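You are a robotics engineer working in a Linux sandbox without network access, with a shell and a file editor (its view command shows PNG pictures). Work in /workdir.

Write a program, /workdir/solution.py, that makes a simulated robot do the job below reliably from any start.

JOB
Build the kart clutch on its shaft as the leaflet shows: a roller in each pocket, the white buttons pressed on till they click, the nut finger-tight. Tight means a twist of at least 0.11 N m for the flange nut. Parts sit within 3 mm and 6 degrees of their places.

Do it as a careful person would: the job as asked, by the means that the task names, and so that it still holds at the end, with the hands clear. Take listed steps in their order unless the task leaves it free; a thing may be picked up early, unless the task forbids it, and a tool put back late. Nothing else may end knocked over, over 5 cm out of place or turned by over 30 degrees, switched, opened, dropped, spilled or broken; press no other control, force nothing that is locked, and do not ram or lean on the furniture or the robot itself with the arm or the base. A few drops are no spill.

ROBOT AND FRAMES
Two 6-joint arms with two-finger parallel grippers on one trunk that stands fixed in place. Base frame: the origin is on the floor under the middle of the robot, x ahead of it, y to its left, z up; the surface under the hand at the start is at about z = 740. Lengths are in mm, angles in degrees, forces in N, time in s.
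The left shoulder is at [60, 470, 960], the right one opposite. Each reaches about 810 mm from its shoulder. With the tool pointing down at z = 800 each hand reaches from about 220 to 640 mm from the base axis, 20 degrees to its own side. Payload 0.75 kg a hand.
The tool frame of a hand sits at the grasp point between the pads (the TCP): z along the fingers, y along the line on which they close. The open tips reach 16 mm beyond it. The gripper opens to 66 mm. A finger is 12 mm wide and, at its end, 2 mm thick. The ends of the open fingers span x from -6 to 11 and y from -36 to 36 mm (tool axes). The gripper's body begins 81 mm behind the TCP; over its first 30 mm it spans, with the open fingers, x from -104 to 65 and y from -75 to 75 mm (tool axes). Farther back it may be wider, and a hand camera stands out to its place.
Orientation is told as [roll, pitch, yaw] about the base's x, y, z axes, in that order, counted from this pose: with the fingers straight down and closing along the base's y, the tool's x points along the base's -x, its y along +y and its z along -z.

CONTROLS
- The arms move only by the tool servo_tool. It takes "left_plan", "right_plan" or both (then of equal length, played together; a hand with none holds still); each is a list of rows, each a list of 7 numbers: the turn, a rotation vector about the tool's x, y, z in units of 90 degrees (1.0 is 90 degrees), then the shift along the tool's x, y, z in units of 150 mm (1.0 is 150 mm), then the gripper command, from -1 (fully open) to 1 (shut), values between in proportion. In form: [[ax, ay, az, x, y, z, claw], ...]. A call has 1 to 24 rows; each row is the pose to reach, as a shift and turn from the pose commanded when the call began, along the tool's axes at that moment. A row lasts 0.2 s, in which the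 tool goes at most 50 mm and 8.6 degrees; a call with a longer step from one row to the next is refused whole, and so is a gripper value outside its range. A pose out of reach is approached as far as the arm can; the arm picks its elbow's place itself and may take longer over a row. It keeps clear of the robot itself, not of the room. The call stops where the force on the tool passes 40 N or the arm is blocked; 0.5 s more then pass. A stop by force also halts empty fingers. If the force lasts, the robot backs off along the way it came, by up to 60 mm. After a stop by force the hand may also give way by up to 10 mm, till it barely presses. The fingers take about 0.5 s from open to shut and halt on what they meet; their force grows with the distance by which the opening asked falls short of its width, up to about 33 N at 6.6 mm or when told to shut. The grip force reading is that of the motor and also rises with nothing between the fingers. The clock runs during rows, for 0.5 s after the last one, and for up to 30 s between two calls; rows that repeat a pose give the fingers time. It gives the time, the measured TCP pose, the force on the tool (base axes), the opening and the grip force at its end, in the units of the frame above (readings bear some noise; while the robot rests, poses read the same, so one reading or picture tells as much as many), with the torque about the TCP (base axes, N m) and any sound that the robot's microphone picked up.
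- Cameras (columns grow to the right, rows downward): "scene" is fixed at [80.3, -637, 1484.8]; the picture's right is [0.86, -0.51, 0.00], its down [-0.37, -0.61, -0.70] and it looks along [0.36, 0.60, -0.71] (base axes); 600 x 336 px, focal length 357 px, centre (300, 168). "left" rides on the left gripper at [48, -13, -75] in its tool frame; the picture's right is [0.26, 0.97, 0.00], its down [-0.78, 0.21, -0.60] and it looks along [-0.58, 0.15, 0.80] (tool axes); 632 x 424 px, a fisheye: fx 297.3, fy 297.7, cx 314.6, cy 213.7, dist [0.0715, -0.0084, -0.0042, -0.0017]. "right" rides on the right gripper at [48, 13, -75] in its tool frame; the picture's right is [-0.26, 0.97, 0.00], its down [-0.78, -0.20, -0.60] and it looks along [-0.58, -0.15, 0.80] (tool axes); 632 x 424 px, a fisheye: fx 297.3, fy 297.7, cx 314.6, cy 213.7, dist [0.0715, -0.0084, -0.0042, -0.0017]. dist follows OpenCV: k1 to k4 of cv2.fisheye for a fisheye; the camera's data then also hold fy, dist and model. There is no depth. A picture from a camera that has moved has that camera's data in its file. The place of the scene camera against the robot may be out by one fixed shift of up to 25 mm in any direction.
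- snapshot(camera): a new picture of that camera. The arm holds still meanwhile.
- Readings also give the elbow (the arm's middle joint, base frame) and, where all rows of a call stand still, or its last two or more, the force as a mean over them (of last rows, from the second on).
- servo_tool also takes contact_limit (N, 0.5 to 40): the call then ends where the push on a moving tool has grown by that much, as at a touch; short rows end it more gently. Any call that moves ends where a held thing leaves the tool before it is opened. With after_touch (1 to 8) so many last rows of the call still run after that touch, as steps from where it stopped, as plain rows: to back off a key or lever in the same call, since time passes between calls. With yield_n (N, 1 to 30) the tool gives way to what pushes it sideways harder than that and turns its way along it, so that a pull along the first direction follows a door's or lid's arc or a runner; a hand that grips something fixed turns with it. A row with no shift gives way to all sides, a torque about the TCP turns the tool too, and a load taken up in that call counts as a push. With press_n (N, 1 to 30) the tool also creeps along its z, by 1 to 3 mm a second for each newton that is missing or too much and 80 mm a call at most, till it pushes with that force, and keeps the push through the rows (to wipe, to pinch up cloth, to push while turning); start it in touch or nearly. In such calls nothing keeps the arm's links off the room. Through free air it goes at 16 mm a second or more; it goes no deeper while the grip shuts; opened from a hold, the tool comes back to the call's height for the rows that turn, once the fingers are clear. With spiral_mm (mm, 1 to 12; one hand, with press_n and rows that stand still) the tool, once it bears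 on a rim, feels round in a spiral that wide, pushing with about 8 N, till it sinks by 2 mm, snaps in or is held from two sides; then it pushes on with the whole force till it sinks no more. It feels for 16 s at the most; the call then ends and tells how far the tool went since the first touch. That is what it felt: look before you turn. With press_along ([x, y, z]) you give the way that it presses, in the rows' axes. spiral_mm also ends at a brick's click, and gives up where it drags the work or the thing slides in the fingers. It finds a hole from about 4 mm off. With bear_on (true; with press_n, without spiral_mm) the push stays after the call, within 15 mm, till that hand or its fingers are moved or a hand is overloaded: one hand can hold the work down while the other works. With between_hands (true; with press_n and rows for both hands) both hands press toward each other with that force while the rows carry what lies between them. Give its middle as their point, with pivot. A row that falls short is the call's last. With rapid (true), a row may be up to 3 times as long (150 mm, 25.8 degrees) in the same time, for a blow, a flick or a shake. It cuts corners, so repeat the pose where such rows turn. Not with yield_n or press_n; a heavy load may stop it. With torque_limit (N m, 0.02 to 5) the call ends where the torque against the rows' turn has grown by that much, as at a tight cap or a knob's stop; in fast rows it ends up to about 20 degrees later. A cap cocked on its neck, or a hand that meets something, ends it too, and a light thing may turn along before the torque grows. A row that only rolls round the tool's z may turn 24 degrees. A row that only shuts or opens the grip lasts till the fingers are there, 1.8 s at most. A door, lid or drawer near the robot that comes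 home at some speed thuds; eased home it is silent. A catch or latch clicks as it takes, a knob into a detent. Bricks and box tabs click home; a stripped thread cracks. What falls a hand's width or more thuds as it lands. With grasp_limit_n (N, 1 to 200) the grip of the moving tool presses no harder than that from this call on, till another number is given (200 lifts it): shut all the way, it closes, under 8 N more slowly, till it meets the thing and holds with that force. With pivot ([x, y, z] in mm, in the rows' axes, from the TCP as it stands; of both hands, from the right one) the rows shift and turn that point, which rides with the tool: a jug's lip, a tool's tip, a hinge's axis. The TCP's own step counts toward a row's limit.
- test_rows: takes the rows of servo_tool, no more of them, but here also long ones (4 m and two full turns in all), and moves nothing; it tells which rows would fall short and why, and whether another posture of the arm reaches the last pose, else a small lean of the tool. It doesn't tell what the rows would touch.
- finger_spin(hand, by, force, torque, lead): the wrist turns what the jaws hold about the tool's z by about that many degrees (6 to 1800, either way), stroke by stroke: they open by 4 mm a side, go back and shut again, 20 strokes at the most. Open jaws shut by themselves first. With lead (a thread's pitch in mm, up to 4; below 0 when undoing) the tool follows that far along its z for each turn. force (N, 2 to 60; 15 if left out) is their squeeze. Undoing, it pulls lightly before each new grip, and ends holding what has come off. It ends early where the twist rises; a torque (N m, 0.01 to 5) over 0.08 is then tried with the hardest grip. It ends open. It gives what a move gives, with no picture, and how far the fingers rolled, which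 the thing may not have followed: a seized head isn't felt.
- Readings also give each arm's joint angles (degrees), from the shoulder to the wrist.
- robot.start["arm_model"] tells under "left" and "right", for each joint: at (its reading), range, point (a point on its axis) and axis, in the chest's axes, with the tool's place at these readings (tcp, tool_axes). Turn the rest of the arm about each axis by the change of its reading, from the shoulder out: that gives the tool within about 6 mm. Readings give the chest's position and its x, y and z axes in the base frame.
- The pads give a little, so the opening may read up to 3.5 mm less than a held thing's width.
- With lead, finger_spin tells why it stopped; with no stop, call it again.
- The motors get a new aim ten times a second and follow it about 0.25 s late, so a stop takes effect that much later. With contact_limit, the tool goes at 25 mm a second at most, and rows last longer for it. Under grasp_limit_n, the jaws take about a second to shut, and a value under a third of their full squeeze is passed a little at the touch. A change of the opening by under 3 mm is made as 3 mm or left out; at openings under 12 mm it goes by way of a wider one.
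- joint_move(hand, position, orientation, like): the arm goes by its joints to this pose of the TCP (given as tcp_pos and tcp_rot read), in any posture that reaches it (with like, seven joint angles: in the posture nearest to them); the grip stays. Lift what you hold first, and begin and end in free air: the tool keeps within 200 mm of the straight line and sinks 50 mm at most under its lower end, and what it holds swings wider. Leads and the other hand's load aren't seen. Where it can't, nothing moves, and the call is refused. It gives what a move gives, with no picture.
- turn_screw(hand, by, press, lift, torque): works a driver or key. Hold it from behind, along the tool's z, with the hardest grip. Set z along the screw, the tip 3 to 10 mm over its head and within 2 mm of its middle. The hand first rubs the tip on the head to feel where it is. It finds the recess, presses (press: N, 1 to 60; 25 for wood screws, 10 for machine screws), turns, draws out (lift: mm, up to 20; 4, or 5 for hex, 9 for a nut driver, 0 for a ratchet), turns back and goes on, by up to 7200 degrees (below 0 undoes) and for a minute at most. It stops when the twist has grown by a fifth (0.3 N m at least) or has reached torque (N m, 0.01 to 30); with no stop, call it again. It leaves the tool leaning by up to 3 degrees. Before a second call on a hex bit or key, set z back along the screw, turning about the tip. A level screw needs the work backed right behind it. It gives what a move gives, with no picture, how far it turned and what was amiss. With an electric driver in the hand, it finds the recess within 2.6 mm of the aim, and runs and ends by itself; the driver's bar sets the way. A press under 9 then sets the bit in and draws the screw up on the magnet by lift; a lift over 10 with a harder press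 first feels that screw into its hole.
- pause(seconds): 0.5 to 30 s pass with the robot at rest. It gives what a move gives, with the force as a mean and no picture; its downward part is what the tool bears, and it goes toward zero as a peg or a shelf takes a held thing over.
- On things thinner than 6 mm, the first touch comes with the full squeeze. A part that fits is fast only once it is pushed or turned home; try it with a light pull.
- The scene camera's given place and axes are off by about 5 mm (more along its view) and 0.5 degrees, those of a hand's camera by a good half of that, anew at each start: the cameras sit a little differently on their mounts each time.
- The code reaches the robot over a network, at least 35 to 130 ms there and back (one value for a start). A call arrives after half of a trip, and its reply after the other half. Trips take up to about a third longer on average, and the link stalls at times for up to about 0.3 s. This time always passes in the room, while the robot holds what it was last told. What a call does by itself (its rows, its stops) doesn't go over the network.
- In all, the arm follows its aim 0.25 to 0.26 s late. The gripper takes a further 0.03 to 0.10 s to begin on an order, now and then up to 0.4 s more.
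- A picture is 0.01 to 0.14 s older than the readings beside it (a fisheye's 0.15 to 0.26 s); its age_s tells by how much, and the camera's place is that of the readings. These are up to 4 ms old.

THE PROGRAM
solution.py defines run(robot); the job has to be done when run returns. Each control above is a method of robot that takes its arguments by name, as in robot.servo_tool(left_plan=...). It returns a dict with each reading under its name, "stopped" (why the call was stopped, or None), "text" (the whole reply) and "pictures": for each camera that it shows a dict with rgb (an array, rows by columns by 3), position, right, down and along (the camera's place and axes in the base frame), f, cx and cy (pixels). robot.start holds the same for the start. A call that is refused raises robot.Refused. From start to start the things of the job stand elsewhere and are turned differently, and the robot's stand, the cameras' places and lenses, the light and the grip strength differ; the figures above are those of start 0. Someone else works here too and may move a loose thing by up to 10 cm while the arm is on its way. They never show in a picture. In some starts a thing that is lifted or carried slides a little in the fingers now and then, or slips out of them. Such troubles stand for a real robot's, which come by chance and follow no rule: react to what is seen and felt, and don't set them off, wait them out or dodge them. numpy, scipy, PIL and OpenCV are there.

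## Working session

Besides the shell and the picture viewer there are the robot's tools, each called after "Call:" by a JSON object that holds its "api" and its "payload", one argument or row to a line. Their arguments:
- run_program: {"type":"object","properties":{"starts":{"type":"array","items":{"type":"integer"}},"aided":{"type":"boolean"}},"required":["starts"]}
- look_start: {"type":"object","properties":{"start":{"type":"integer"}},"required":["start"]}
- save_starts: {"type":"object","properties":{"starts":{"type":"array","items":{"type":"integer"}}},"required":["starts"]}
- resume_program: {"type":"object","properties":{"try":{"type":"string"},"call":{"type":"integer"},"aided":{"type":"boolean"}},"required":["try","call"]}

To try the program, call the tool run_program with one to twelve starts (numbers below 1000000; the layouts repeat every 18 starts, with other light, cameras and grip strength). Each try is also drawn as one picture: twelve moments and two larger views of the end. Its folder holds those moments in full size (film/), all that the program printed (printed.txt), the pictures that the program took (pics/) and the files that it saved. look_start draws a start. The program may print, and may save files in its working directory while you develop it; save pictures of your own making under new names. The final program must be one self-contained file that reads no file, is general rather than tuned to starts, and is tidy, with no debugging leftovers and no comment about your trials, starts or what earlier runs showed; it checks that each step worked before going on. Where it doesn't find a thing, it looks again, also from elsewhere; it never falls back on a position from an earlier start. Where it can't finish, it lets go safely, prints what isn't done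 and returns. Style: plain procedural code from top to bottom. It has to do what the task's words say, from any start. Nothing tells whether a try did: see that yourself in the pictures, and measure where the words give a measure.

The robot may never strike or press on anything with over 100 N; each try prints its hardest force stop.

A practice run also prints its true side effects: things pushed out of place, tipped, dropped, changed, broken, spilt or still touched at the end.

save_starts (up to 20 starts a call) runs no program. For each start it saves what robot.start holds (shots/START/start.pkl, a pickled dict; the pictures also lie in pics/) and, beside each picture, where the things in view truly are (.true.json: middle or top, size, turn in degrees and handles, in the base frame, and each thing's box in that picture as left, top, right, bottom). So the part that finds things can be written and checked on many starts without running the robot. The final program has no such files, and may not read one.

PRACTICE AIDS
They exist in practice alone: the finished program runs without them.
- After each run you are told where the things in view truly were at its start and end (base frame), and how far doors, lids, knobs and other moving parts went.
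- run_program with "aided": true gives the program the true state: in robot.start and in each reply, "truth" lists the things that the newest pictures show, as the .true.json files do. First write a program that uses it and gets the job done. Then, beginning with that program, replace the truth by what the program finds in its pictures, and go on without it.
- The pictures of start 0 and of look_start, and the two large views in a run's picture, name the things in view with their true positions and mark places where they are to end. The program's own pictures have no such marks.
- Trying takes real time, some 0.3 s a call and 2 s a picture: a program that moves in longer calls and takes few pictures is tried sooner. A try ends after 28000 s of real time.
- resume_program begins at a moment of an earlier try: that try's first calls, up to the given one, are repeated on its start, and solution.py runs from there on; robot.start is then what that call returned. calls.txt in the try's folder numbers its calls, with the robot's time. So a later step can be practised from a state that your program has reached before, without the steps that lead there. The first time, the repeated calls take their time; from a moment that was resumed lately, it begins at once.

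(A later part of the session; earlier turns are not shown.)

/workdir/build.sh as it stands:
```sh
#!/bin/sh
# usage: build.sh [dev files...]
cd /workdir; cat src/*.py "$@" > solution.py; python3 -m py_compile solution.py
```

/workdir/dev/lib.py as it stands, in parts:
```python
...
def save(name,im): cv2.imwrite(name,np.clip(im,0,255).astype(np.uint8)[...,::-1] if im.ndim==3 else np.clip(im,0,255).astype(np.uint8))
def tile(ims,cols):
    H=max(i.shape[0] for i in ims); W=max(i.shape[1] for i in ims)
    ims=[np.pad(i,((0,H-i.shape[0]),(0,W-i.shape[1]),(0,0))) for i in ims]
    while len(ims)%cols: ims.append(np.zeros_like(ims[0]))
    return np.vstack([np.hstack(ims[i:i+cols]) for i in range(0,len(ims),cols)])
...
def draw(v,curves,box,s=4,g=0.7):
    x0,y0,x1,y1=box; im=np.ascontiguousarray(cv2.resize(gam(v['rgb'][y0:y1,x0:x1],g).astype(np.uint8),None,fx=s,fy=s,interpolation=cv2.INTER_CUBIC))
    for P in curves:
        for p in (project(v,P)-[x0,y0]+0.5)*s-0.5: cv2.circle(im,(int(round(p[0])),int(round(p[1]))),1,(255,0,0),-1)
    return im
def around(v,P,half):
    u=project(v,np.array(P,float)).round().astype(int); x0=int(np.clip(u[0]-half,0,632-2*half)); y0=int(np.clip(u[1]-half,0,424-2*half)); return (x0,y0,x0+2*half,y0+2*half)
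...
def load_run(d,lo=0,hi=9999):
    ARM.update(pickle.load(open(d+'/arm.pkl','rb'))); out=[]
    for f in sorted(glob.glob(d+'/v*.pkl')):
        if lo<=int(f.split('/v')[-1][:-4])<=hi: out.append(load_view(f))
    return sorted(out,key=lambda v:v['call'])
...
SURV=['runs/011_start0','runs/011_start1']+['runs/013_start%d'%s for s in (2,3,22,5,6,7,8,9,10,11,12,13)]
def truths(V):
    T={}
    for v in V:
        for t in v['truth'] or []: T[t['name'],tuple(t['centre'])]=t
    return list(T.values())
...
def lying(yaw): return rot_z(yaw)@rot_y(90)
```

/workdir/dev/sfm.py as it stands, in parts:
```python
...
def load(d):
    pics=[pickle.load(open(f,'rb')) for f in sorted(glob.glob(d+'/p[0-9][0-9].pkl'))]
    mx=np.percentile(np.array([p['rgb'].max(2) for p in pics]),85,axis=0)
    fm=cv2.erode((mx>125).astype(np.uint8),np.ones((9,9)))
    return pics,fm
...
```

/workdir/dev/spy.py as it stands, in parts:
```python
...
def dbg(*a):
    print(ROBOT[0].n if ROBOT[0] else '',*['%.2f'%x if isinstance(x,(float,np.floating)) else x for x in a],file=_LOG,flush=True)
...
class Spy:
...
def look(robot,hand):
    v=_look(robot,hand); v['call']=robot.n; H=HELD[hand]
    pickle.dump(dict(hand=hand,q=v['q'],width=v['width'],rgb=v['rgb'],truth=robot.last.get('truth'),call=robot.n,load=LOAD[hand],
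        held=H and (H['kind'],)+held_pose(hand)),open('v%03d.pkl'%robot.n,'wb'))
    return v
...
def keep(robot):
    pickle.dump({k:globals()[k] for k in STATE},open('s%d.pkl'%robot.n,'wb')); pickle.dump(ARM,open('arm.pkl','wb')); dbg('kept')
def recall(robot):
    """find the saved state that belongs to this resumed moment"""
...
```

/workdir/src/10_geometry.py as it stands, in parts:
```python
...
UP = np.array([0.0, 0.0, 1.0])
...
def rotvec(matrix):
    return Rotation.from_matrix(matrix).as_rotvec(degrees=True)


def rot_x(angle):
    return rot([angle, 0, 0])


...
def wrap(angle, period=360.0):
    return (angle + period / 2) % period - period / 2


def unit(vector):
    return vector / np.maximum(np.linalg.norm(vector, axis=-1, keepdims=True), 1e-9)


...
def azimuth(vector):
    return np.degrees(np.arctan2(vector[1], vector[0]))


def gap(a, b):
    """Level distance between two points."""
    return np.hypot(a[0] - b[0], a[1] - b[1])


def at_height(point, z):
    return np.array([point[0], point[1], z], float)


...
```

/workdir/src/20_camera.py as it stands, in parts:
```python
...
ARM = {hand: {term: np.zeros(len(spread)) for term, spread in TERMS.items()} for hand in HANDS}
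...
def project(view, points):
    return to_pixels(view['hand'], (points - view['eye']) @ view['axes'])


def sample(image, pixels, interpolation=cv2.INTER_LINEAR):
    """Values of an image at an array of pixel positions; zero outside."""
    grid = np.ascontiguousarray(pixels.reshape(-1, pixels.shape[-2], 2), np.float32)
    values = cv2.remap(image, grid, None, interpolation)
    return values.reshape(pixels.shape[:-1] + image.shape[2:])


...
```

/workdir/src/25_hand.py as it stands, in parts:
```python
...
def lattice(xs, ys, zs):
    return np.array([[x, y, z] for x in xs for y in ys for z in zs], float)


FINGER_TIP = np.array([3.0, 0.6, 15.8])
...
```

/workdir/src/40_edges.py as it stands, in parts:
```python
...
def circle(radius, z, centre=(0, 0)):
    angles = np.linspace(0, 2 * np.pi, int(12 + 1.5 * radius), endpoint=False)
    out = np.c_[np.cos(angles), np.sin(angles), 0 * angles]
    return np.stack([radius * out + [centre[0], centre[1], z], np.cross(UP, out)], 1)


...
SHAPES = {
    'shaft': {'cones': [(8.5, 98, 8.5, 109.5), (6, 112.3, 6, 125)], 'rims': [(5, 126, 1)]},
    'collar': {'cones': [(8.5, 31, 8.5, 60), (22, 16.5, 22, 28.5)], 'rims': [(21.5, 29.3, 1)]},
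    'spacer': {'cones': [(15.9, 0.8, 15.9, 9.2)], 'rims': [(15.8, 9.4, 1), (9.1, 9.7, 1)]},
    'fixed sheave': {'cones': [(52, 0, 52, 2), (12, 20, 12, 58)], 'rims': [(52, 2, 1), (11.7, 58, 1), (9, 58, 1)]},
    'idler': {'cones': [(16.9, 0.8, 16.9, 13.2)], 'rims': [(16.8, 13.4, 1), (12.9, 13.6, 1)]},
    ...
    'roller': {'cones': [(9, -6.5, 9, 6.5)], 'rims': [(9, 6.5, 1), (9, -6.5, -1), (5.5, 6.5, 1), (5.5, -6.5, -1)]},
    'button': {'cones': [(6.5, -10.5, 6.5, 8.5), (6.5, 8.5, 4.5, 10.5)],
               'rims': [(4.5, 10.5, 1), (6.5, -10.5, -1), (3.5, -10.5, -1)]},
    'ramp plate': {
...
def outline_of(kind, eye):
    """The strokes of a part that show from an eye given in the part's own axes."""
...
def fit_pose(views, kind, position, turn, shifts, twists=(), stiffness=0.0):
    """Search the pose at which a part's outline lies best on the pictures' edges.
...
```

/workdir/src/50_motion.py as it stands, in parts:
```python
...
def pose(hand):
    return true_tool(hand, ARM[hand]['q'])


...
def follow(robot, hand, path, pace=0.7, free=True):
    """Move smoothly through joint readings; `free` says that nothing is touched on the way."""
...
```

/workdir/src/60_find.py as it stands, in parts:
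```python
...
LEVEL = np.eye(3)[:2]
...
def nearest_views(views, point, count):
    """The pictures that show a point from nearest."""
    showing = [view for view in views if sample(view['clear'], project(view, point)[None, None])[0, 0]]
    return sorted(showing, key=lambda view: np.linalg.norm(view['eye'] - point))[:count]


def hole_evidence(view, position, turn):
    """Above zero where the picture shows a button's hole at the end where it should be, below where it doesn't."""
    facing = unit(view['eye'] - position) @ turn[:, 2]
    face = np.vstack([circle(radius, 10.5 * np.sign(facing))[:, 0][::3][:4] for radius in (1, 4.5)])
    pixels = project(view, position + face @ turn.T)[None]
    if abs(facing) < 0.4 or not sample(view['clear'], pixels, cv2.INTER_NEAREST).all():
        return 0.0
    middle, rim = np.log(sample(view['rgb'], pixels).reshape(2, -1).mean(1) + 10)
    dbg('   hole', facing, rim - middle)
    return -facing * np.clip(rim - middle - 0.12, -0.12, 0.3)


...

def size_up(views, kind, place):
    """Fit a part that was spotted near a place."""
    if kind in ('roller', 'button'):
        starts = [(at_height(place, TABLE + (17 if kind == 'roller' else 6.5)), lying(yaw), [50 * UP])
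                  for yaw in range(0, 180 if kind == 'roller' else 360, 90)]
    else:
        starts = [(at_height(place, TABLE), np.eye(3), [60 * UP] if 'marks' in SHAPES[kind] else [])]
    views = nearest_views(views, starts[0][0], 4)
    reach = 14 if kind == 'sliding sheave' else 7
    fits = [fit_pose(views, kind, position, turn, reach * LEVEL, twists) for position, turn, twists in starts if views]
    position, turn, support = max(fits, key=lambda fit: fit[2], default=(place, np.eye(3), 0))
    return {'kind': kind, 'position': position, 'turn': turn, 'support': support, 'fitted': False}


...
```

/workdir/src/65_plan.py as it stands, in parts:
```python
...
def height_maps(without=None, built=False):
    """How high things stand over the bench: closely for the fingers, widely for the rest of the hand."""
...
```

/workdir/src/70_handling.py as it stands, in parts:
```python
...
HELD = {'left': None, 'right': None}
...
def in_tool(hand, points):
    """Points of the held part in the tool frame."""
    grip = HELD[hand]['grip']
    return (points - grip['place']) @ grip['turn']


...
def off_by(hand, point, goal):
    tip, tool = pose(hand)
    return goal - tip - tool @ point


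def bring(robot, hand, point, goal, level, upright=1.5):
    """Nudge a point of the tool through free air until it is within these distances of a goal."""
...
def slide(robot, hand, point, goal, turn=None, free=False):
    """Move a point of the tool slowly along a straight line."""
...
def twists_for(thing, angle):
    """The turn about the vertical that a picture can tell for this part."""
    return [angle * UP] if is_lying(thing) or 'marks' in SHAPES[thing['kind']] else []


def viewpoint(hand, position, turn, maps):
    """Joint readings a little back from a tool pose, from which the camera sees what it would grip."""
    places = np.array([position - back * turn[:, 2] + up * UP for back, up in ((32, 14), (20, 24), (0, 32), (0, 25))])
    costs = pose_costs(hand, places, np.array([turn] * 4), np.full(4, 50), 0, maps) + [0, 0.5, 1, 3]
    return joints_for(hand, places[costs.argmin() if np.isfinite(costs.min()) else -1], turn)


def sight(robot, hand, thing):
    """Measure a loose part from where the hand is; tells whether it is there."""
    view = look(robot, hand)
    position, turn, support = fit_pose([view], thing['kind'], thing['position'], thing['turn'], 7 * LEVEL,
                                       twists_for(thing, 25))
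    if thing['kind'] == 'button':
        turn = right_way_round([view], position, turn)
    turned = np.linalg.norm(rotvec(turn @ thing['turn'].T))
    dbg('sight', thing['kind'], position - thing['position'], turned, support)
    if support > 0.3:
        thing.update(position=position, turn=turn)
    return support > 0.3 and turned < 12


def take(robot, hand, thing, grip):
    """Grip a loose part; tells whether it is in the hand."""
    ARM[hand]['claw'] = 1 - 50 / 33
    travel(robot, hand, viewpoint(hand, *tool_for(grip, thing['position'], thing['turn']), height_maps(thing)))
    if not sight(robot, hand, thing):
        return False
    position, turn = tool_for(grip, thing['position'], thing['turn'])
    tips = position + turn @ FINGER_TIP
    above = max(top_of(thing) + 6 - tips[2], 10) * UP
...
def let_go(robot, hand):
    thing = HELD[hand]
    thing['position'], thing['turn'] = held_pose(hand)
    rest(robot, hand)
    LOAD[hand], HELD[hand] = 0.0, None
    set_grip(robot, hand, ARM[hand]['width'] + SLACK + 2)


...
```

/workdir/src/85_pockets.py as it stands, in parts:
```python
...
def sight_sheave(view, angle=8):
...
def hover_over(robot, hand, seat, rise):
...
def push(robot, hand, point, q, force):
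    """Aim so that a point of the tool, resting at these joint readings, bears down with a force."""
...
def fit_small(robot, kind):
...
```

```bash
cd /workdir; cat > /tmp/t.py <<'E'
exec(open('/workdir/dev/lib.py').read())
v=load_run('runs/017_start5',235,235)[0]
for t in v['truth']: print(t)
E
python3 /tmp/t.py; cat dev/tfind.py; cat runs/017_start5/printed.txt | tail; ls runs/017_start5/film
```

```text
{'name': 'shaft spacer', 'centre': [446.0, -160.0, 775.0], 'size': [32.0, 32.0, 10.0], 'yaw': -5.0, 'tilt': 0, 'foot_top_z': [770.0, 780.0]}
{'name': 'fixed sheave', 'centre': [445.0, -161.0, 809.0], 'size': [104.0, 104.0, 58.0], 'yaw': 73.0, 'tilt': 0, 'foot_top_z': [780.0, 838.0]}
{'name': 'idler bushing', 'centre': [444.0, -160.0, 799.0], 'size': [34.0, 34.0, 14.0], 'yaw': 165.0, 'tilt': 0, 'foot_top_z': [792.0, 806.0]}
{'name': 'sliding sheave', 'centre': [445.0, -161.0, 822.0], 'size': [104.0, 104.0, 32.0], 'yaw': -118.0, 'tilt': 0, 'foot_top_z': [806.0, 838.0]}
{'name': 'roller weight', 'centre': [468.0, -338.0, 757.0], 'size': [18.0, 18.0, 13.0], 'yaw': 24.0, 'tilt': 90, 'foot_top_z': [747.0, 766.0]}
{'name': 'roller weight', 'centre': [481.0, -159.0, 827.0], 'size': [18.0, 18.0, 13.0], 'yaw': -178.0, 'tilt': 90, 'foot_top_z': [818.0, 836.0]}
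{'name': 'roller weight', 'centre': [502.0, -415.0, 757.0], 'size': [18.0, 18.0, 13.0], 'yaw': 24.0, 'tilt': 90, 'foot_top_z': [747.0, 766.0]}
{'name': 'roller weight', 'centre': [514.0, -317.0, 757.0], 'size': [18.0, 18.0, 13.0], 'yaw': 24.0, 'tilt': 90, 'foot_top_z': [747.0, 766.0]}
{'name': 'roller weight', 'centre': [531.0, -356.0, 757.0], 'size': [18.0, 18.0, 13.0], 'yaw': 24.0, 'tilt': 90, 'foot_top_z': [747.0, 766.0]}
{'name': 'roller weight', 'centre': [462.0, -130.0, 827.0], 'size': [18.0, 18.0, 13.0], 'yaw': 65.0, 'tilt': 90, 'foot_top_z': [814.0, 839.0]}
{'name': 'ramp plate', 'centre': [426.0, -579.0, 748.0], 'size': [100.0, 99.0, 16.0], 'yaw': 147.0, 'tilt': 0, 'foot_top_z': [740.0, 756.0]}
{'name': 'thick washer', 'centre': [308.0, -238.0, 742.0], 'size': [32.0, 32.0, 5.0], 'yaw': -34.0, 'tilt': 0, 'foot_top_z': [740.0, 745.0]}
{'name': 'slide button', 'centre': [394.0, -342.0, 746.0], 'size': [13.0, 13.0, 21.0], 'yaw': -58.0, 'tilt': 90, 'foot_top_z': [740.0, 753.0]}
{'name': 'slide button', 'centre': [544.0, -569.0, 746.0], 'size': [13.0, 13.0, 21.0], 'yaw': -101.0, 'tilt': 90, 'foot_top_z': [740.0, 753.0]}
{'name': 'slide button', 'centre': [612.0, -294.0, 746.0], 'size': [13.0, 13.0, 21.0], 'yaw': 42.0, 'tilt': 90, 'foot_top_z': [740.0, 753.0]}
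{'name': 'flange nut', 'centre': [574.0, -168.0, 747.0], 'size': [25.0, 25.0, 14.0], 'yaw': -154.0, 'tilt': 0, 'foot_top_z': [740.0, 754.0]}
exec(open('/workdir/dev/lib.py').read())
NAME={'shaft spacer':'spacer','idler bushing':'idler','roller weight':'roller','thick washer':'washer','slide button':'button','flange nut':'nut'}
for d in (sys.argv[1:] or SURV):
    V=load_run(d)[:16]; T=truths(V); THINGS.clear(); t=time.time()
    for h in HANDS: ARM[h].pop('wood',None)
    ok=find_parts(V); t=time.time()-t
    A=[];B=[];rows=[]
    for th in THINGS:
        c=[x for x in T if NAME.get(x['name'],x['name'])==th['kind']]
        x=min(c,key=lambda x:gap(x['centre'],th['position'])); rows.append((th,x))
        if gap(x['centre'],th['position'])<25: A.append(complex(*th['position'][:2])); B.append(complex(*x['centre'][:2]))
    A=np.array(A);B=np.array(B); r=np.sum((B-B.mean())*np.conj(A-A.mean())); r/=abs(r); f=lambda p:(complex(*p[:2])-A.mean())*r+B.mean()
    bad=[]
    for th,x in rows:
        e=abs(f(th['position'])-complex(*x['centre'][:2])); k=th['kind']
        dy={'button':lambda:wrap(azimuth(th['turn'][:,2])-x['yaw'],180),'roller':lambda:wrap(azimuth(th['turn'][:,2])-x['yaw']-90,180),'ramp plate':lambda:wrap(azimuth(th['turn'][:,0])-x['yaw'],120),'sliding sheave':lambda:wrap(azimuth(th['turn'][:,0])-x['yaw'],120),'nut':lambda:wrap(azimuth(th['turn'][:,0])-x['yaw'],60)}.get(k,lambda:0)()
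        if e>2.5 or abs(dy)>10 or th['score']<0.2: bad.append('%s %.1f/%d s%.2f'%(k[:7],e,dy,th['score']))
    a=f(WORK['axis']); print(d[-7:],ok,len(THINGS),'%.0fs'%t,'shaft %.0f %.0f L%.0f R%.0f'%(a.real,a.imag,abs(a-(60+470j)),abs(a-(60-470j))),'leaf',int(WORK['leaflet'].sum()),bad)
    pickle.dump((WORK,THINGS),open(d+'/world.pkl','wb'))
00_0s.png
01_25s.png
02_62s.png
03_89s.png
04_113s.png
05_194s.png
06_247s.png
07_344s.png
08_428s.png
09_530s.png
10_728s.png
11_779s.png
```

View /workdir/runs/017_start5/film.png

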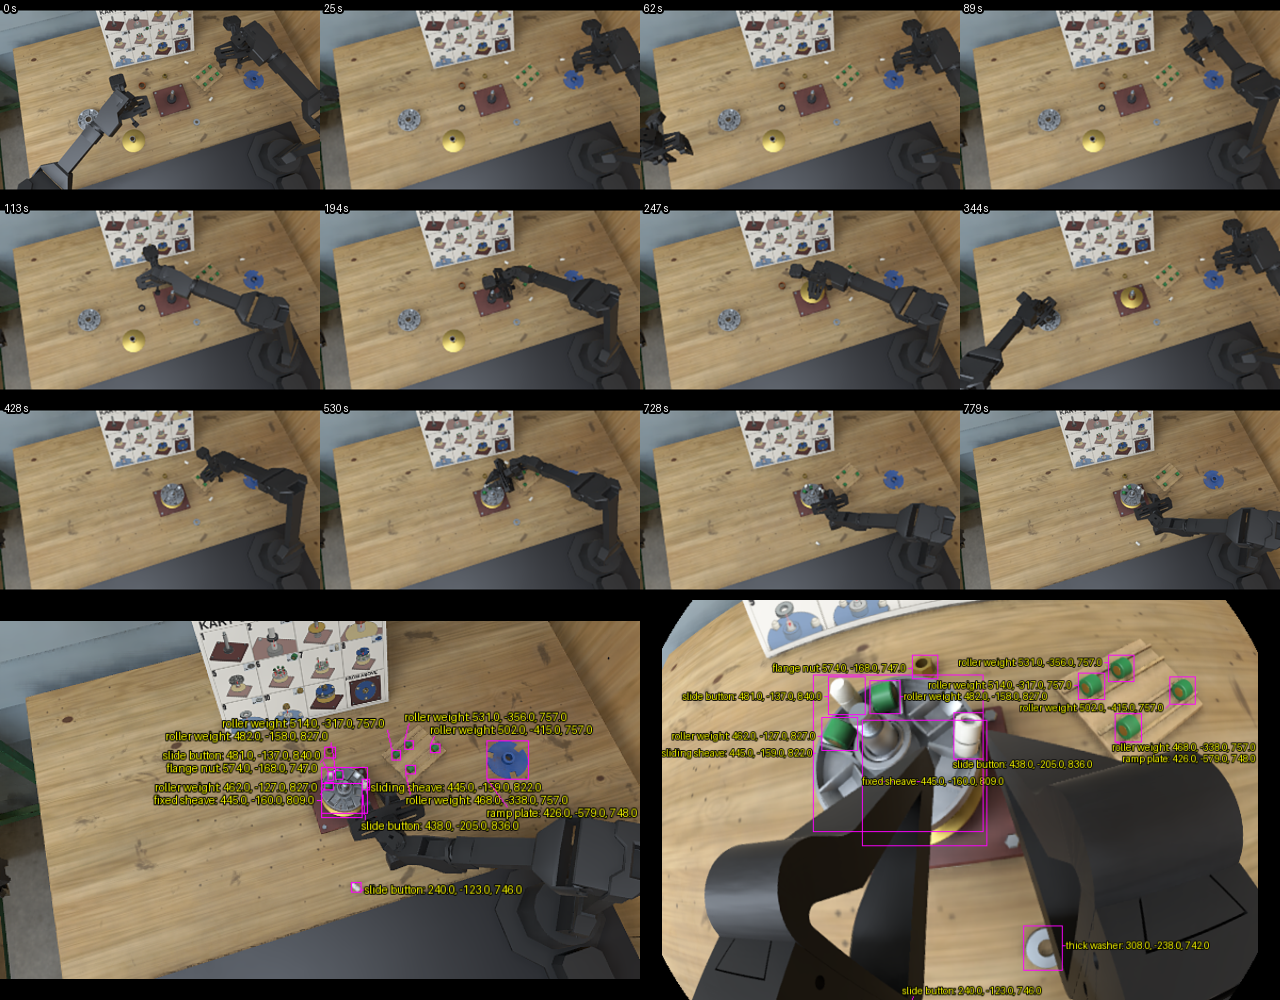

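```bash
cd /workdir; cat > /tmp/t.py <<'E'
exec(open('/workdir/dev/lib.py').read())
ims=[]
for c in (235,271,329,334,240,279,339,245,283,343,267,389):
    v=load_run('runs/017_start5',c,c)[0]
    P=v['tip']+v['tool']@FINGER_TIP
    T=[t for t in v['truth'] if 'button' in t['name']]
    t=min(T,key=lambda t:np.linalg.norm(np.array(t['centre'])-P))
    ims.append(draw(v,[],around(v,np.array(t['centre'],float),40),4,1.0))
save('/tmp/a.png',tile(ims,4))
E
python3 /tmp/t.py
```

```text
(no output)
```

View /tmp/a.png

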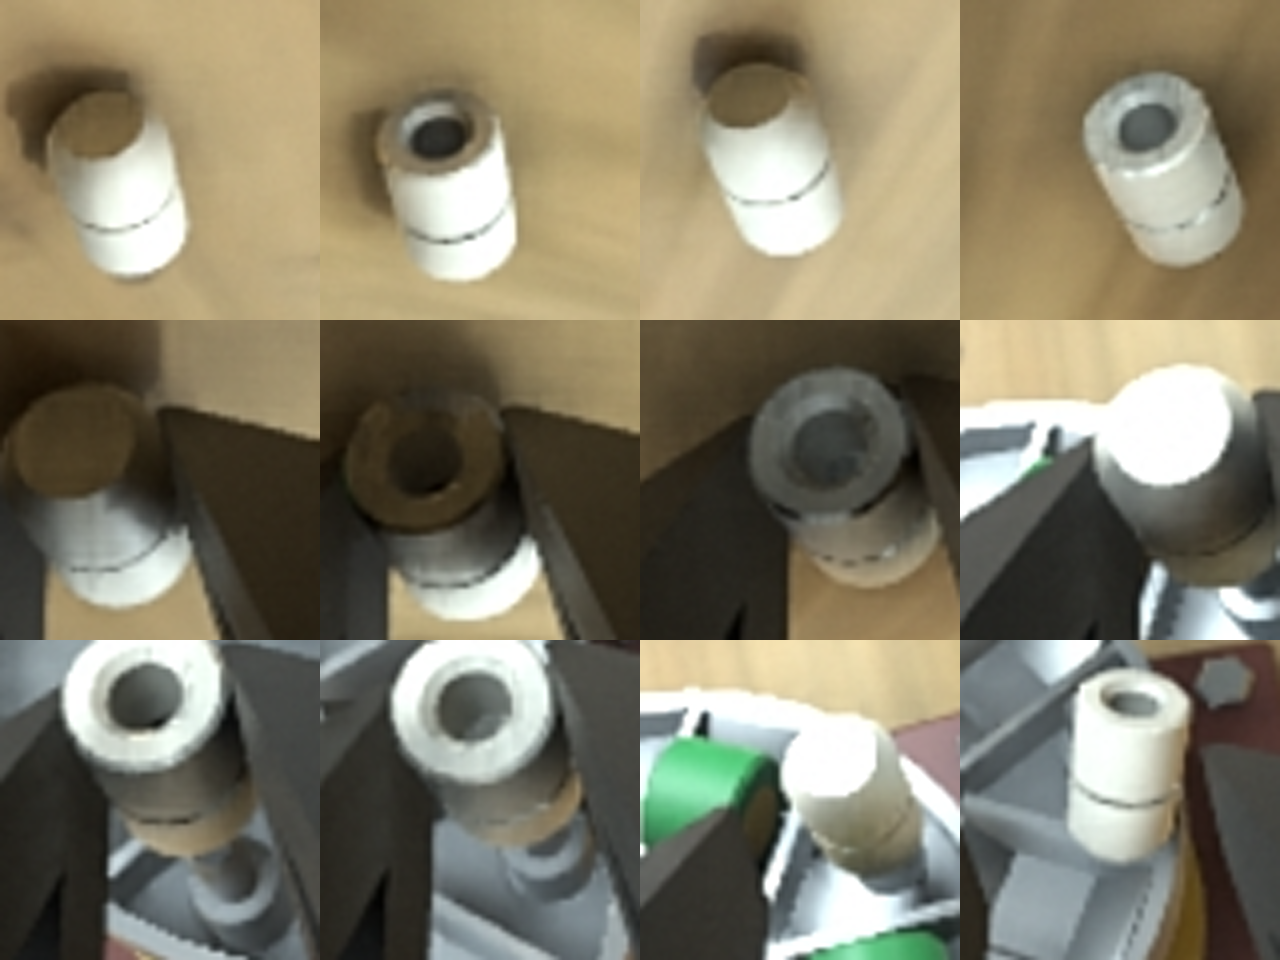

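```bash
cd /workdir; cat > /tmp/t.py <<'E'
exec(open('/workdir/dev/lib.py').read())
def depth(view,position,turn):
    facing = unit(view['eye'] - position) @ turn[:, 2]
    span=np.linspace(-2.5,2.5,11)
    spots = lattice(span,span,[10.5*np.sign(facing)])[:,None]+np.vstack([circle(1.0,0)[:12,0],circle(4.3,0)[:,0]])
    pixels=project(view,position+spots@turn.T)
    grey=np.log(sample(view['rgb'].astype(np.float32),pixels).mean(2)+10)
    return facing,(np.sort(grey[:,12:])[:,2]-grey[:,:12].mean(1)).max(), sample(view['clear'],pixels,cv2.INTER_NEAREST).mean()
rows=[]
for d in SURV:
    V=load_run(d)[:16]; T=[t for t in truths(V) if 'button' in t['name']]
    W,TH=pickle.load(open(d+'/world.pkl','rb'))
    for th in TH:
        if th['kind']!='button': continue
        t=min(T,key=lambda t:gap(t['centre'],th['position']))
        R=th['turn'] if abs(wrap(azimuth(th['turn'][:,2])-t['yaw']))<90 else th['turn']@rot_x(180)
        s=''
        for v in nearest_views(V,th['position'],6):
            f,dp,cl=depth(v,th['position'],R); dist=np.linalg.norm(v['eye']-th['position'])
            if abs(f)>0.3 and cl>0.9: s+=' %s(%.2f,%d,%.2f)'%('cap' if f>0 else 'HOLE',abs(f),dist,dp); rows.append((f,dist,dp))
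        print(d[-7:],'ok ' if R is th['turn'] else 'BAD',s)
for c in (235,271,329,334,240,279,339):
    v=load_run('runs/017_start5',c,c)[0]
    P=v['tip']+v['tool']@FINGER_TIP
    t=min([t for t in v['truth'] if 'button' in t['name']],key=lambda t:np.linalg.norm(np.array(t['centre'])-P))
    out=[]
    for flip in (0,180):
        p,R,s=fit_pose([v],'button',at_height(t['centre'],746.5),lying(t['yaw']+flip),7*LEVEL,[25*UP]); out+=[p[:2]-t['centre'][:2],'%.2f'%s,'%.2f %.2f %.2f'%depth(v,p,R)]
    print(c,*out)
E
python3 /tmp/t.py
```

```text
_start0 ok   HOLE(0.46,323,0.34) HOLE(0.52,356,0.31) cap(0.52,378,0.03)
_start0 ok   cap(0.34,407,-0.12) HOLE(0.64,455,0.33) cap(0.57,473,-0.09) HOLE(0.45,480,-0.01)
_start0 BAD  cap(0.36,375,-0.15) cap(0.40,393,-0.14)
_start1 ok   cap(0.45,411,-0.05)
_start1 BAD  cap(0.31,366,-0.16) cap(0.63,448,-0.12) cap(0.65,466,-0.13) cap(0.48,512,-0.16)
_start1 ok   HOLE(0.30,321,0.02) HOLE(0.68,380,0.22) HOLE(0.76,446,0.25)
_start2 ok   cap(0.34,312,0.15) HOLE(0.40,329,-0.07) cap(0.56,408,0.25) HOLE(0.72,420,0.09)
_start2 BAD  HOLE(0.33,361,0.31) cap(0.47,426,0.08) HOLE(0.57,447,0.10) HOLE(0.59,458,0.37)
_start2 BAD  cap(0.66,455,-0.09) cap(0.78,566,-0.04) HOLE(0.76,599,0.29)
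_start3 BAD  cap(0.50,342,0.18) HOLE(0.33,422,0.03)
_start3 BAD  cap(0.56,776,-0.04)
_start3 BAD  HOLE(0.30,354,0.16) cap(0.59,830,-0.19)
start22 BAD  cap(0.40,371,-0.13) cap(0.33,372,-0.06) cap(0.43,396,0.05) cap(0.66,460,0.08)
start22 ok  
start22 BAD  cap(0.47,397,0.15) cap(0.37,404,-0.01) cap(0.64,563,0.05) HOLE(0.33,626,-0.05)
_start5 ok   HOLE(0.34,380,0.21) HOLE(0.56,426,0.26) HOLE(0.59,475,0.08)
_start5 ok   HOLE(0.36,379,-0.00)
_start5 BAD  HOLE(0.64,643,-0.01)
_start6 ok   HOLE(0.45,393,0.28) HOLE(0.53,504,0.17) cap(0.59,510,0.13) HOLE(0.83,674,0.16) cap(0.41,681,0.04)
_start6 BAD  HOLE(0.49,324,0.44) cap(0.39,391,-0.07) cap(0.48,431,0.17) HOLE(0.86,586,-0.05)
_start6 BAD  cap(0.38,393,-0.11) cap(0.55,456,0.13) HOLE(0.53,734,0.00)
_start7 BAD  HOLE(0.37,433,0.04) cap(0.55,610,0.01) cap(0.69,638,-0.27)
_start7 BAD  cap(0.30,369,-0.21) cap(0.54,426,0.15) HOLE(0.86,617,0.05)
_start7 BAD  cap(0.78,470,0.17) HOLE(0.54,475,-0.11) HOLE(0.62,567,-0.01) cap(0.71,592,0.09)
_start8 ok   HOLE(0.32,368,0.07) HOLE(0.52,438,0.30)
_start8 ok   HOLE(0.31,427,-0.02) HOLE(0.69,474,0.09) HOLE(0.45,540,0.02) cap(0.69,555,0.22)
_start8 ok   HOLE(0.32,329,0.23) cap(0.36,485,-0.01) HOLE(0.82,538,0.23)
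_start9 ok   HOLE(0.36,337,-0.07) HOLE(0.71,382,0.52) HOLE(0.55,409,0.09) HOLE(0.72,436,0.34)
_start9 ok   HOLE(0.34,384,-0.06)
_start9 ok   HOLE(0.51,329,0.18) HOLE(0.66,352,0.30) HOLE(0.42,385,-0.05) HOLE(0.38,399,0.12)
start10 BAD  cap(0.44,489,-0.15) cap(0.86,511,-0.06) cap(0.78,556,-0.06)
start10 ok   HOLE(0.37,384,0.04) cap(0.76,397,-0.07) cap(0.32,445,-0.14) cap(0.61,454,-0.19)
start10 ok   HOLE(0.63,374,0.25) HOLE(0.43,500,-0.19) cap(0.41,579,-0.07) HOLE(0.53,594,0.16)
start11 ok   HOLE(0.45,366,0.41) cap(0.36,371,0.00) HOLE(0.56,413,0.39) HOLE(0.84,570,0.01)
start11 ok   HOLE(0.37,336,-0.01) HOLE(0.55,339,0.51) cap(0.53,378,0.15)
start11 BAD  HOLE(0.36,368,0.23) HOLE(0.74,475,0.22)
start12 ok   HOLE(0.55,337,0.26) cap(0.43,357,0.29) HOLE(0.59,372,0.21) HOLE(0.34,377,0.10)
start12 BAD  HOLE(0.49,439,0.27) HOLE(0.64,457,0.20) cap(0.66,488,-0.09) cap(0.78,566,-0.04)
start12 ok   HOLE(0.38,379,0.24) cap(0.65,471,0.19) cap(0.79,577,0.18) HOLE(0.78,597,0.36)
start13 ok   HOLE(0.39,282,0.18) HOLE(0.55,481,0.04)
start13 ok   HOLE(0.47,335,0.53) HOLE(0.46,385,0.06) HOLE(0.67,488,0.03)
start13 BAD  cap(0.31,406,-0.17) cap(0.43,477,-0.01)
235 [ 5.24 -0.56] 0.50 0.81 -0.09 1.00 [5.61 1.96] 0.46 -0.82 -0.07 1.00
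271 [6.13 0.12] 0.59 -0.77 0.87 1.00 [ 4.29 -1.42] 0.56 0.76 0.81 1.00
329 [ 6.95 -4.94] 0.42 0.75 0.42 1.00 [3.02 1.58] 0.42 -0.78 -0.03 1.00
334 [ 5.99 -2.25] 0.66 -0.80 0.51 1.00 [4.25 0.58] 0.60 0.79 0.49 1.00
240 [ 7.   -4.76] 0.40 0.43 0.06 0.12 [-7.    5.07] 0.45 -0.15 -0.02 0.09
279 [-3.59  3.69] 0.64 0.56 0.30 0.99 [-2.53  4.8 ] 0.70 -0.56 0.44 1.00
339 [-5.56  5.  ] 0.69 -0.12 -0.10 1.00 [-5.68  4.28] 0.61 -0.08 -0.04 0.33
```

```bash
cd /workdir; cat > /tmp/t.py <<'E'
exec(open('/workdir/dev/lib.py').read())
SHAPES['button']={'cones': [(6.5, -10.5, 6.5, 4), (6.5, 4, 4.4, 10.5)],
               'rims': [(4.4, 10.5, 1), (6.4, -10.5, -1), (2.9, -10.5, -1)], 'bands':[(6.5,-1)]}
def ov(v,p,R,half=30,s=6):
    eye=(v['eye']-p)@R; o=outline_of('button',eye)[:,0]; level=unit(at_height(eye,0))
    C=[o@R.T+p]
    for z in (-4,0):
        ring=circle(6.5,z)[:,0]; C.append(ring[ring@level>0]@R.T+p)
    return draw(v,C,around(v,p,half),s,1.0)
ims=[]
for c,off,flip in ((235,(5,0),0),(271,(5,0),0),(329,(4,1),0),(334,(5,-1),0)):
    v=load_run('runs/017_start5',c,c)[0]
    P=v['tip']+v['tool']@FINGER_TIP
    t=min([t for t in v['truth'] if 'button' in t['name']],key=lambda t:np.linalg.norm(np.array(t['centre'])-P))
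    p,R,s=fit_pose([v],'button',at_height(np.array(t['centre'][:2])+off,746.5),lying(t['yaw']+flip),4*LEVEL,[25*UP]); print(p[:2]-t['centre'][:2],s)
    ims.append(ov(v,p,R))
for c,k in ((267,0),(389,1)):
    v=load_run('runs/017_start5',c,c)[0]
    t=[t for t in v['truth'] if 'button' in t['name'] and t['centre'][2]>800]; print(t); t=t[-1]
    p,R,s=fit_pose([v],'button',np.array(t['centre'])+[4,0,0.],rot_x(180*k),5*LEVEL); print(p-t['centre'],s)
    ims.append(ov(v,p,R,36,5))
save('/tmp/a.png',tile(ims,3))
E
python3 /tmp/t.py
```

```text
[ 5.24 -0.53] 0.48517229230416514
[5.97 0.35] 0.5629216092366093
[ 4.11 -0.34] 0.5039680946149644
[ 6.27 -2.66] 0.6513530549887446
[{'name': 'slide button', 'centre': [481.0, -141.0, 840.0], 'size': [13.0, 13.0, 21.0], 'yaw': -81.0, 'tilt': 0, 'foot_top_z': [829.0, 850.0]}]
[ 5.89 -0.9   0.  ] 0.4394686065141807
[{'name': 'slide button', 'centre': [438.0, -205.0, 836.0], 'size': [13.0, 13.0, 21.0], 'yaw': -179.0, 'tilt': 151, 'foot_top_z': [822.0, 849.0]}, {'name': 'slide button', 'centre': [481.0, -137.0, 840.0], 'size': [13.0, 13.0, 21.0], 'yaw': -78.0, 'tilt': 0, 'foot_top_z': [829.0, 850.0]}]
[ 1.25 -2.74  0.  ] 0.38952140509650607
```

View /tmp/a.png

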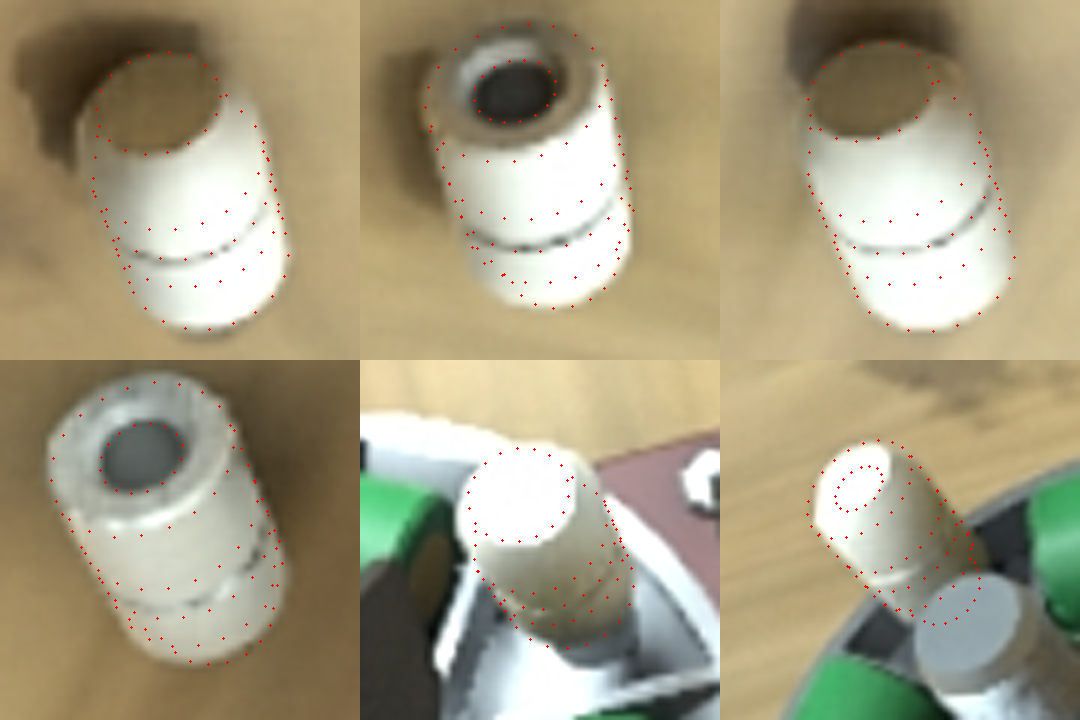

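```bash
cd /workdir; python3 - <<'E'
import re
p='src/40_edges.py'; s=open(p).read()
s=s.replace("""    'button': {'cones': [(6.5, -10.5, 6.5, 8.5), (6.5, 8.5, 4.5, 10.5)],
               'rims': [(4.5, 10.5, 1), (6.5, -10.5, -1), (3.5, -10.5, -1)]},""",
"""    'button': {'cones': [(6.5, -10.2, 6.5, -1.3), (6.5, -1.3, 6.5, 8), (6.5, 8, 4.5, 10.5)],
               'rims': [(4.5, 10.5, 1), (6.2, -10.5, -1), (2.8, -9.5, -1)]},""")
open(p,'w').write(s)
p='src/60_find.py'; s=open(p).read()
a=s.index('def hole_evidence'); b=s.index('def size_up')
s=s[:a]+'''def hole_depth(view, position, turn):
    """How much darker the middle of a button's nearer end is than the ring round it; None if no end shows."""
    facing = unit(view['eye'] - position) @ turn[:, 2]
    span = np.linspace(-2, 2, 9)
    spots = lattice(span, span, [10.5 * np.sign(facing)])[:, None] + np.vstack([circle(1, 0), circle(4.3, 0)])[:, 0]
    pixels = project(view, position + spots @ turn.T)
    if abs(facing) < 0.4 or sample(view['clear'], pixels, cv2.INTER_NEAREST).mean() < 0.7:
        return None
    grey = np.log(sample(view['rgb'].astype(np.float32), pixels).mean(2) + 10)
    return (np.sort(grey[:, 13:])[:, 2] - grey[:, :13].mean(1)).max()


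'''+s[b:]
open(p,'w').write(s)
p='src/70_handling.py'; s=open(p).read()
a=s.index('def sight(robot'); b=s.index('def take(')
s=s[:a]+'''def sight(robot, hand, thing):
    """Measure a loose part from where the hand is; tells whether it is there."""
    view = look(robot, hand)
    turns = [thing['turn']] + [thing['turn'] @ rot_x(180)] * (thing['kind'] == 'button')
    turns.sort(key=lambda turn: (view['eye'] - thing['position']) @ turn[:, 2])
    fits = [fit_pose([view], thing['kind'], thing['position'], turn, 7 * LEVEL, twists_for(thing, 25)) for turn in turns]
    depth = hole_depth(view, *fits[0][:2]) if thing['kind'] == 'button' else None
    position, turn, support = max(fits, key=lambda fit: fit[2]) if depth is None else fits[int(depth < 0.2)]
    turned = np.linalg.norm(rotvec(turn @ thing['turn'].T))
    dbg('sight', thing['kind'], position - thing['position'], turned, support, depth)
    if support > 0.3:
        thing.update(position=position, turn=turn)
    return support > 0.3 and turned < 12


'''+s[b:]
open(p,'w').write(s)
E
cat > dev/x7.py <<'E'
RESUME=('017',231)
def seat_button(robot, hand, seat):
    thing = HELD[hand]
    goal = hover_over(robot, hand, seat, 17) - 10.5 * UP
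    foot = in_tool(hand, -10.5 * UP)
    for k in range(5):
        bring(robot, hand, foot, goal + 13 * UP, 0.6, 1.5)
        look(robot, hand)
        slide(robot, hand, foot, goal + 1 * UP)
        error = off_by(hand, foot, goal)
        dbg('tap', error, ARM[hand]['force'])
        if error[2] > -5:
            break
        look(robot, hand)
        slide(robot, hand, foot, goal + 13 * UP)
    slide(robot, hand, foot, goal)
    dbg('low', off_by(hand, foot, goal), ARM[hand]['force'])
    keep(robot)
    q = ARM[hand]['q']
    for force in (8, 16, 24, 32, 40, 48, 56, 64, 72):
        push(robot, hand, foot, q, force)
        f=robot.last.get(hand+'_mean force',ARM[hand]['force'])
        dbg('push', force, off_by(hand, foot, goal), np.array(f))
        if 'click' in robot.last['text'] or f[2]>31:
            break
    dbg(robot.last['text'])
    look(robot,hand)
    push(robot, hand, foot, q, 0)
    look(robot, hand)
    let_go(robot, hand)
    thing.update(fitted=True)
    follow(robot, hand, [viewpoint(hand, *pose(hand), height_maps())], 0.3)
    sight_sheave(look(robot, hand))
    return True
def run(robot):
    robot=Spy(robot,RESUME[1]); recall(robot)
    try:
        for kind in ['button']*3:
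            keep(robot); fit_small(robot,kind)
        keep(robot)
    finally: pickle.dump(robot.log,open('log.pkl','wb'))
E
./build.sh dev/spy.py dev/x7.py
```

```text
(no output)
```

Call:
{"api": "resume_program", "payload": {
  "try": "017_start5",
  "call": 231,
  "aided": true
}}

```text
start 5: the program ran to its end; ended at 837 s after 186 calls; force stops 0; side effects: none; picture: runs/018_start5/film.png
truly, at the start (base frame, mm): shaft spacer middle [449.0, -14.0, 745.0], turned -79.0 degrees; fixed sheave middle [312.0, 64.0, 769.0], turned 73.0 degrees; idler bushing middle [557.0, -46.0, 747.0], turned 119.0 degrees; sliding sheave middle [462.0, 234.0, 756.0], turned -86.0 degrees; roller weight middle [469.0, -338.0, 757.0], turned 24.0 degrees; roller weight middle [486.0, -376.0, 757.0], turned 24.0 degrees; roller weight middle [503.0, -414.0, 757.0], turned 24.0 degrees; roller weight middle [515.0, -317.0, 757.0], turned 24.0 degrees; roller weight middle [532.0, -356.0, 757.0], turned 24.0 degrees; roller weight middle [549.0, -394.0, 757.0], turned 24.0 degrees; ramp plate middle [426.0, -579.0, 748.0], turned 147.0 degrees; thick washer middle [308.0, -238.0, 742.0], turned -34.0 degrees; slide button middle [394.0, -342.0, 746.0], turned -58.0 degrees; slide button middle [544.0, -569.0, 746.0], turned -101.0 degrees; slide button middle [612.0, -294.0, 746.0], turned 42.0 degrees; flange nut middle [574.0, -168.0, 747.0], turned -154.0 degrees
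truly, at the end (base frame, mm): fixed sheave middle [445.0, -160.0, 809.0], turned 66.0 degrees; sliding sheave middle [445.0, -161.0, 822.0], turned -142.0 degrees; roller weight middle [468.0, -338.0, 757.0], turned 24.0 degrees; roller weight middle [475.0, -173.0, 827.0], turned -22.0 degrees; roller weight middle [502.0, -415.0, 757.0], turned 24.0 degrees; roller weight middle [514.0, -318.0, 757.0], turned 24.0 degrees; roller weight middle [531.0, -356.0, 757.0], turned 24.0 degrees; roller weight middle [470.0, -141.0, 827.0], turned 38.0 degrees; ramp plate middle [426.0, -579.0, 748.0], turned 147.0 degrees; thick washer middle [308.0, -238.0, 742.0], turned -34.0 degrees; slide button middle [449.0, -190.0, 828.0], turned -161.0 degrees; slide button middle [486.0, -155.0, 839.0], turned -113.0 degrees; slide button middle [411.0, -144.0, 829.0], turned 148.0 degrees; flange nut middle [574.0, -168.0, 747.0], turned -154.0 degrees; roller rest middle [509.0, -366.0, 746.0], turned -66.0 degrees; leaflet middle [772.0, -151.0, 873.0], turned -93.0 degrees
```

```bash
cd /workdir; cut -c1-260 runs/018_start5/dbg.txt | grep -v '^left\|^right\|^chest\|^t:' | head -120; grep -i 'sound\|click' runs/018_start5/dbg.txt | head
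```

```text
231 recalled 1.31
231 kept
231 == button right 1.60 True 80/40 -90/-50
235 sight button [-1.1  0.3  0. ] 1.97 0.49 -0.08
238 bring 2 [ 0.4 -0.3 -0.9]
239 down [ 2.9 -1.4  0.1]
240 gripped [ 2.8 -1.4 -0.1] 11.90
242 in hand [ 1.7 -0.2  0. ] 0.51
247 regrip [0.1 0.3 0.1] -0.93 0.57 0.54
247 sheave [-0.3 -1.8 66. ] 0.06 0.60
251 bring 4 [ 0.4 -0.1 -0.5]
254 tap [ 0.  -0.1 -1.1] [-1.6  0.5  1. ]
255 low [0.3 0.2 0.2] [-2.2 -0.7  1.7]
255 kept
256 push 8 [-0.4  0.7  2.6] [1.1 0.9 4.5]
257 push 16 [-1.   1.1  3.2] [2.1 1.9 7.1]
258 push 24 [-1.5  1.2  3.6] [-0.   0.7 11.5]
259 push 32 [-2.5  1.2  4.4] [ 1.8  1.  14.8]
260 push 40 [-2.8  1.4  4.7] [ 0.2  0.5 18.9]
261 push 48 [-2.9  1.5  4.8] [ 0.3  0.3 22.6]
262 push 56 [-3.   1.7  5. ] [-0.   0.2 25. ]
263 push 64 [-3.   1.6  5.5] [-2.1 -0.6 29.4]
264 push 72 [-3.1  2.   6.2] [-3.7 -0.8 31.5]
264 t: 561.8
274 sheave [-1.4 -1.9 66. ] -4.44 0.61
274 kept
274 == button right 2.21 True 46/35 -180/-55
278 sight button [-0.3  1.1  0. ] 177.22 0.64 1.18
278 == button right 3.55 False 13/10 -60/10
281 sight button [ 1.1 -0.1  0. ] 0.10 0.60 None
283 bring 1 [0.9 0.2 0.4]
284 down [-1.1 -0.2 -1.5]
287 gripped [-2.8 -0.9 -0.8] 11.90
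289 in hand [0.9 1.2 0. ] 0.30
292 put down [-4.4 -1.2  0.2]
294 == button right 1.58 True 150/40 -180/-50
299 sight button [ 2.8 -0.7  0. ] 17.45 0.41 -0.07
299 == button right 1.57 True 132/45 -180/-45
302 sight button [ 0.4 -1.4  0. ] 6.37 0.37 -0.11
304 bring 1 [-0.1 -0.1  1.2]
305 down [0.1 0.4 0.2]
306 gripped [0.2 1.1 0.7] 11.50
308 in hand [4.  0.5 0. ] 0.47
312 regrip [-6.   0.  -4.8] 3.83 0.76 0.49
312 sheave [-4.2 -1.  66. ] -3.87 0.48
315 bring 3 [-0.4 -0.1 -0.6]
318 tap [-1.3 -3.4 -7.4] [-1.2 -3.7  8.6]
324 bring 3 [ 0.2 -0.5 -0.3]
327 tap [-0.2 -1.7 -7.1] [-1.5 -1.8  7.3]
337 bring 6 [-0.1 -0.1 -0.1]
340 tap [-0.1 -3.8 -7.2] [-1.8 -0.4  8.2]
345 bring 2 [0.3 0.1 0.5]
348 tap [-0.2 -1.7 -7.2] [-1.8 -3.5  8.7]
352 bring 1 [-0.5 -0.1 -0.8]
355 tap [-0.6 -1.8 -6.8] [-0.8 -2.1  7.8]
359 low [-0.6 -2.5 -6.8] [-2.6 -1.2  9. ]
359 kept
360 push 8 [-0.6 -2.5 -6.6] [-0.4 -0.5  7. ]
361 push 16 [-0.8 -2.6 -6.6] [-1.1 -1.  12.5]
362 push 24 [-1.1 -2.7 -6.4] [ 0.8 -0.4 14.8]
363 push 32 [-1.3 -2.4 -6.2] [ 0.4 -0.9 18.4]
364 push 40 [-1.2 -2.1 -5.6] [ 0.8 -1.3 20.7]
365 push 48 [-1.1 -1.6 -4.9] [ 0.3 -4.  24.8]
366 push 56 [-1.5 -1.6 -4.4] [ 0.4 -2.9 28.4]
367 push 64 [-0.8 -2.4 -3. ] [ 0.3 -3.1 29.3]
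368 push 72 [ 0.2 -3.3 -1.4] [-0.5 -3.  31.4]
368 t: 757.3
378 sheave [-3.1 -2.4 66. ] 1.75 0.38
378 kept
378 == button right 1.90 True 121/35 -180/-55
382 sight button [ 0.8 -5.4  0. ] 2.32 0.40 -0.10
383 bring 0 [-0.9  0.4 -0.9]
384 down [ 0.9  0.3 -0.1]
385 gripped [ 0.6  0.1 -0.1] 11.50
387 in hand [-0.9  0.2  0. ] 0.36
391 regrip [-5.  -0.2  1.9] 1.61 0.56 0.32
391 sheave [-3.4 -2.  66. ] 9.75 0.36
394 bring 3 [ 0.5 -0.2  0.5]
397 tap [-0.9 -1.  -1.9] [-0.4 -1.   1.1]
398 low [-0.9  0.  -0. ] [-0.4 -1.9  1.6]
398 kept
399 push 8 [0.2 0.2 3.2] [-0.5 -0.3  1.8]
400 push 16 [ 0.6 -0.9  4.9] [-0.5 -0.4  6.1]
401 push 24 [ 2.  -2.9  7.2] [0.6 0.5 8.7]
402 push 32 [ 3.  -3.8  9.1] [ 1.3  1.7 10.8]
403 push 40 [ 3.5 -4.4  9.6] [ 0.6  1.  13.8]
404 push 48 [ 4.3 -5.6 10.9] [ 0.3  0.7 17.1]
405 push 56 [ 5.  -6.5 12. ] [ 2.1  1.4 20.8]
406 push 64 [ 4.9 -6.5 12.3] [ 0.2 -0.6 27.7]
407 push 72 [ 4.9 -6.4 12.2] [-0.9 -1.4 30.4]
407 t: 826.0
417 sheave [-4.3 -2.5 66. ] 13.28 0.35
417 kept
```

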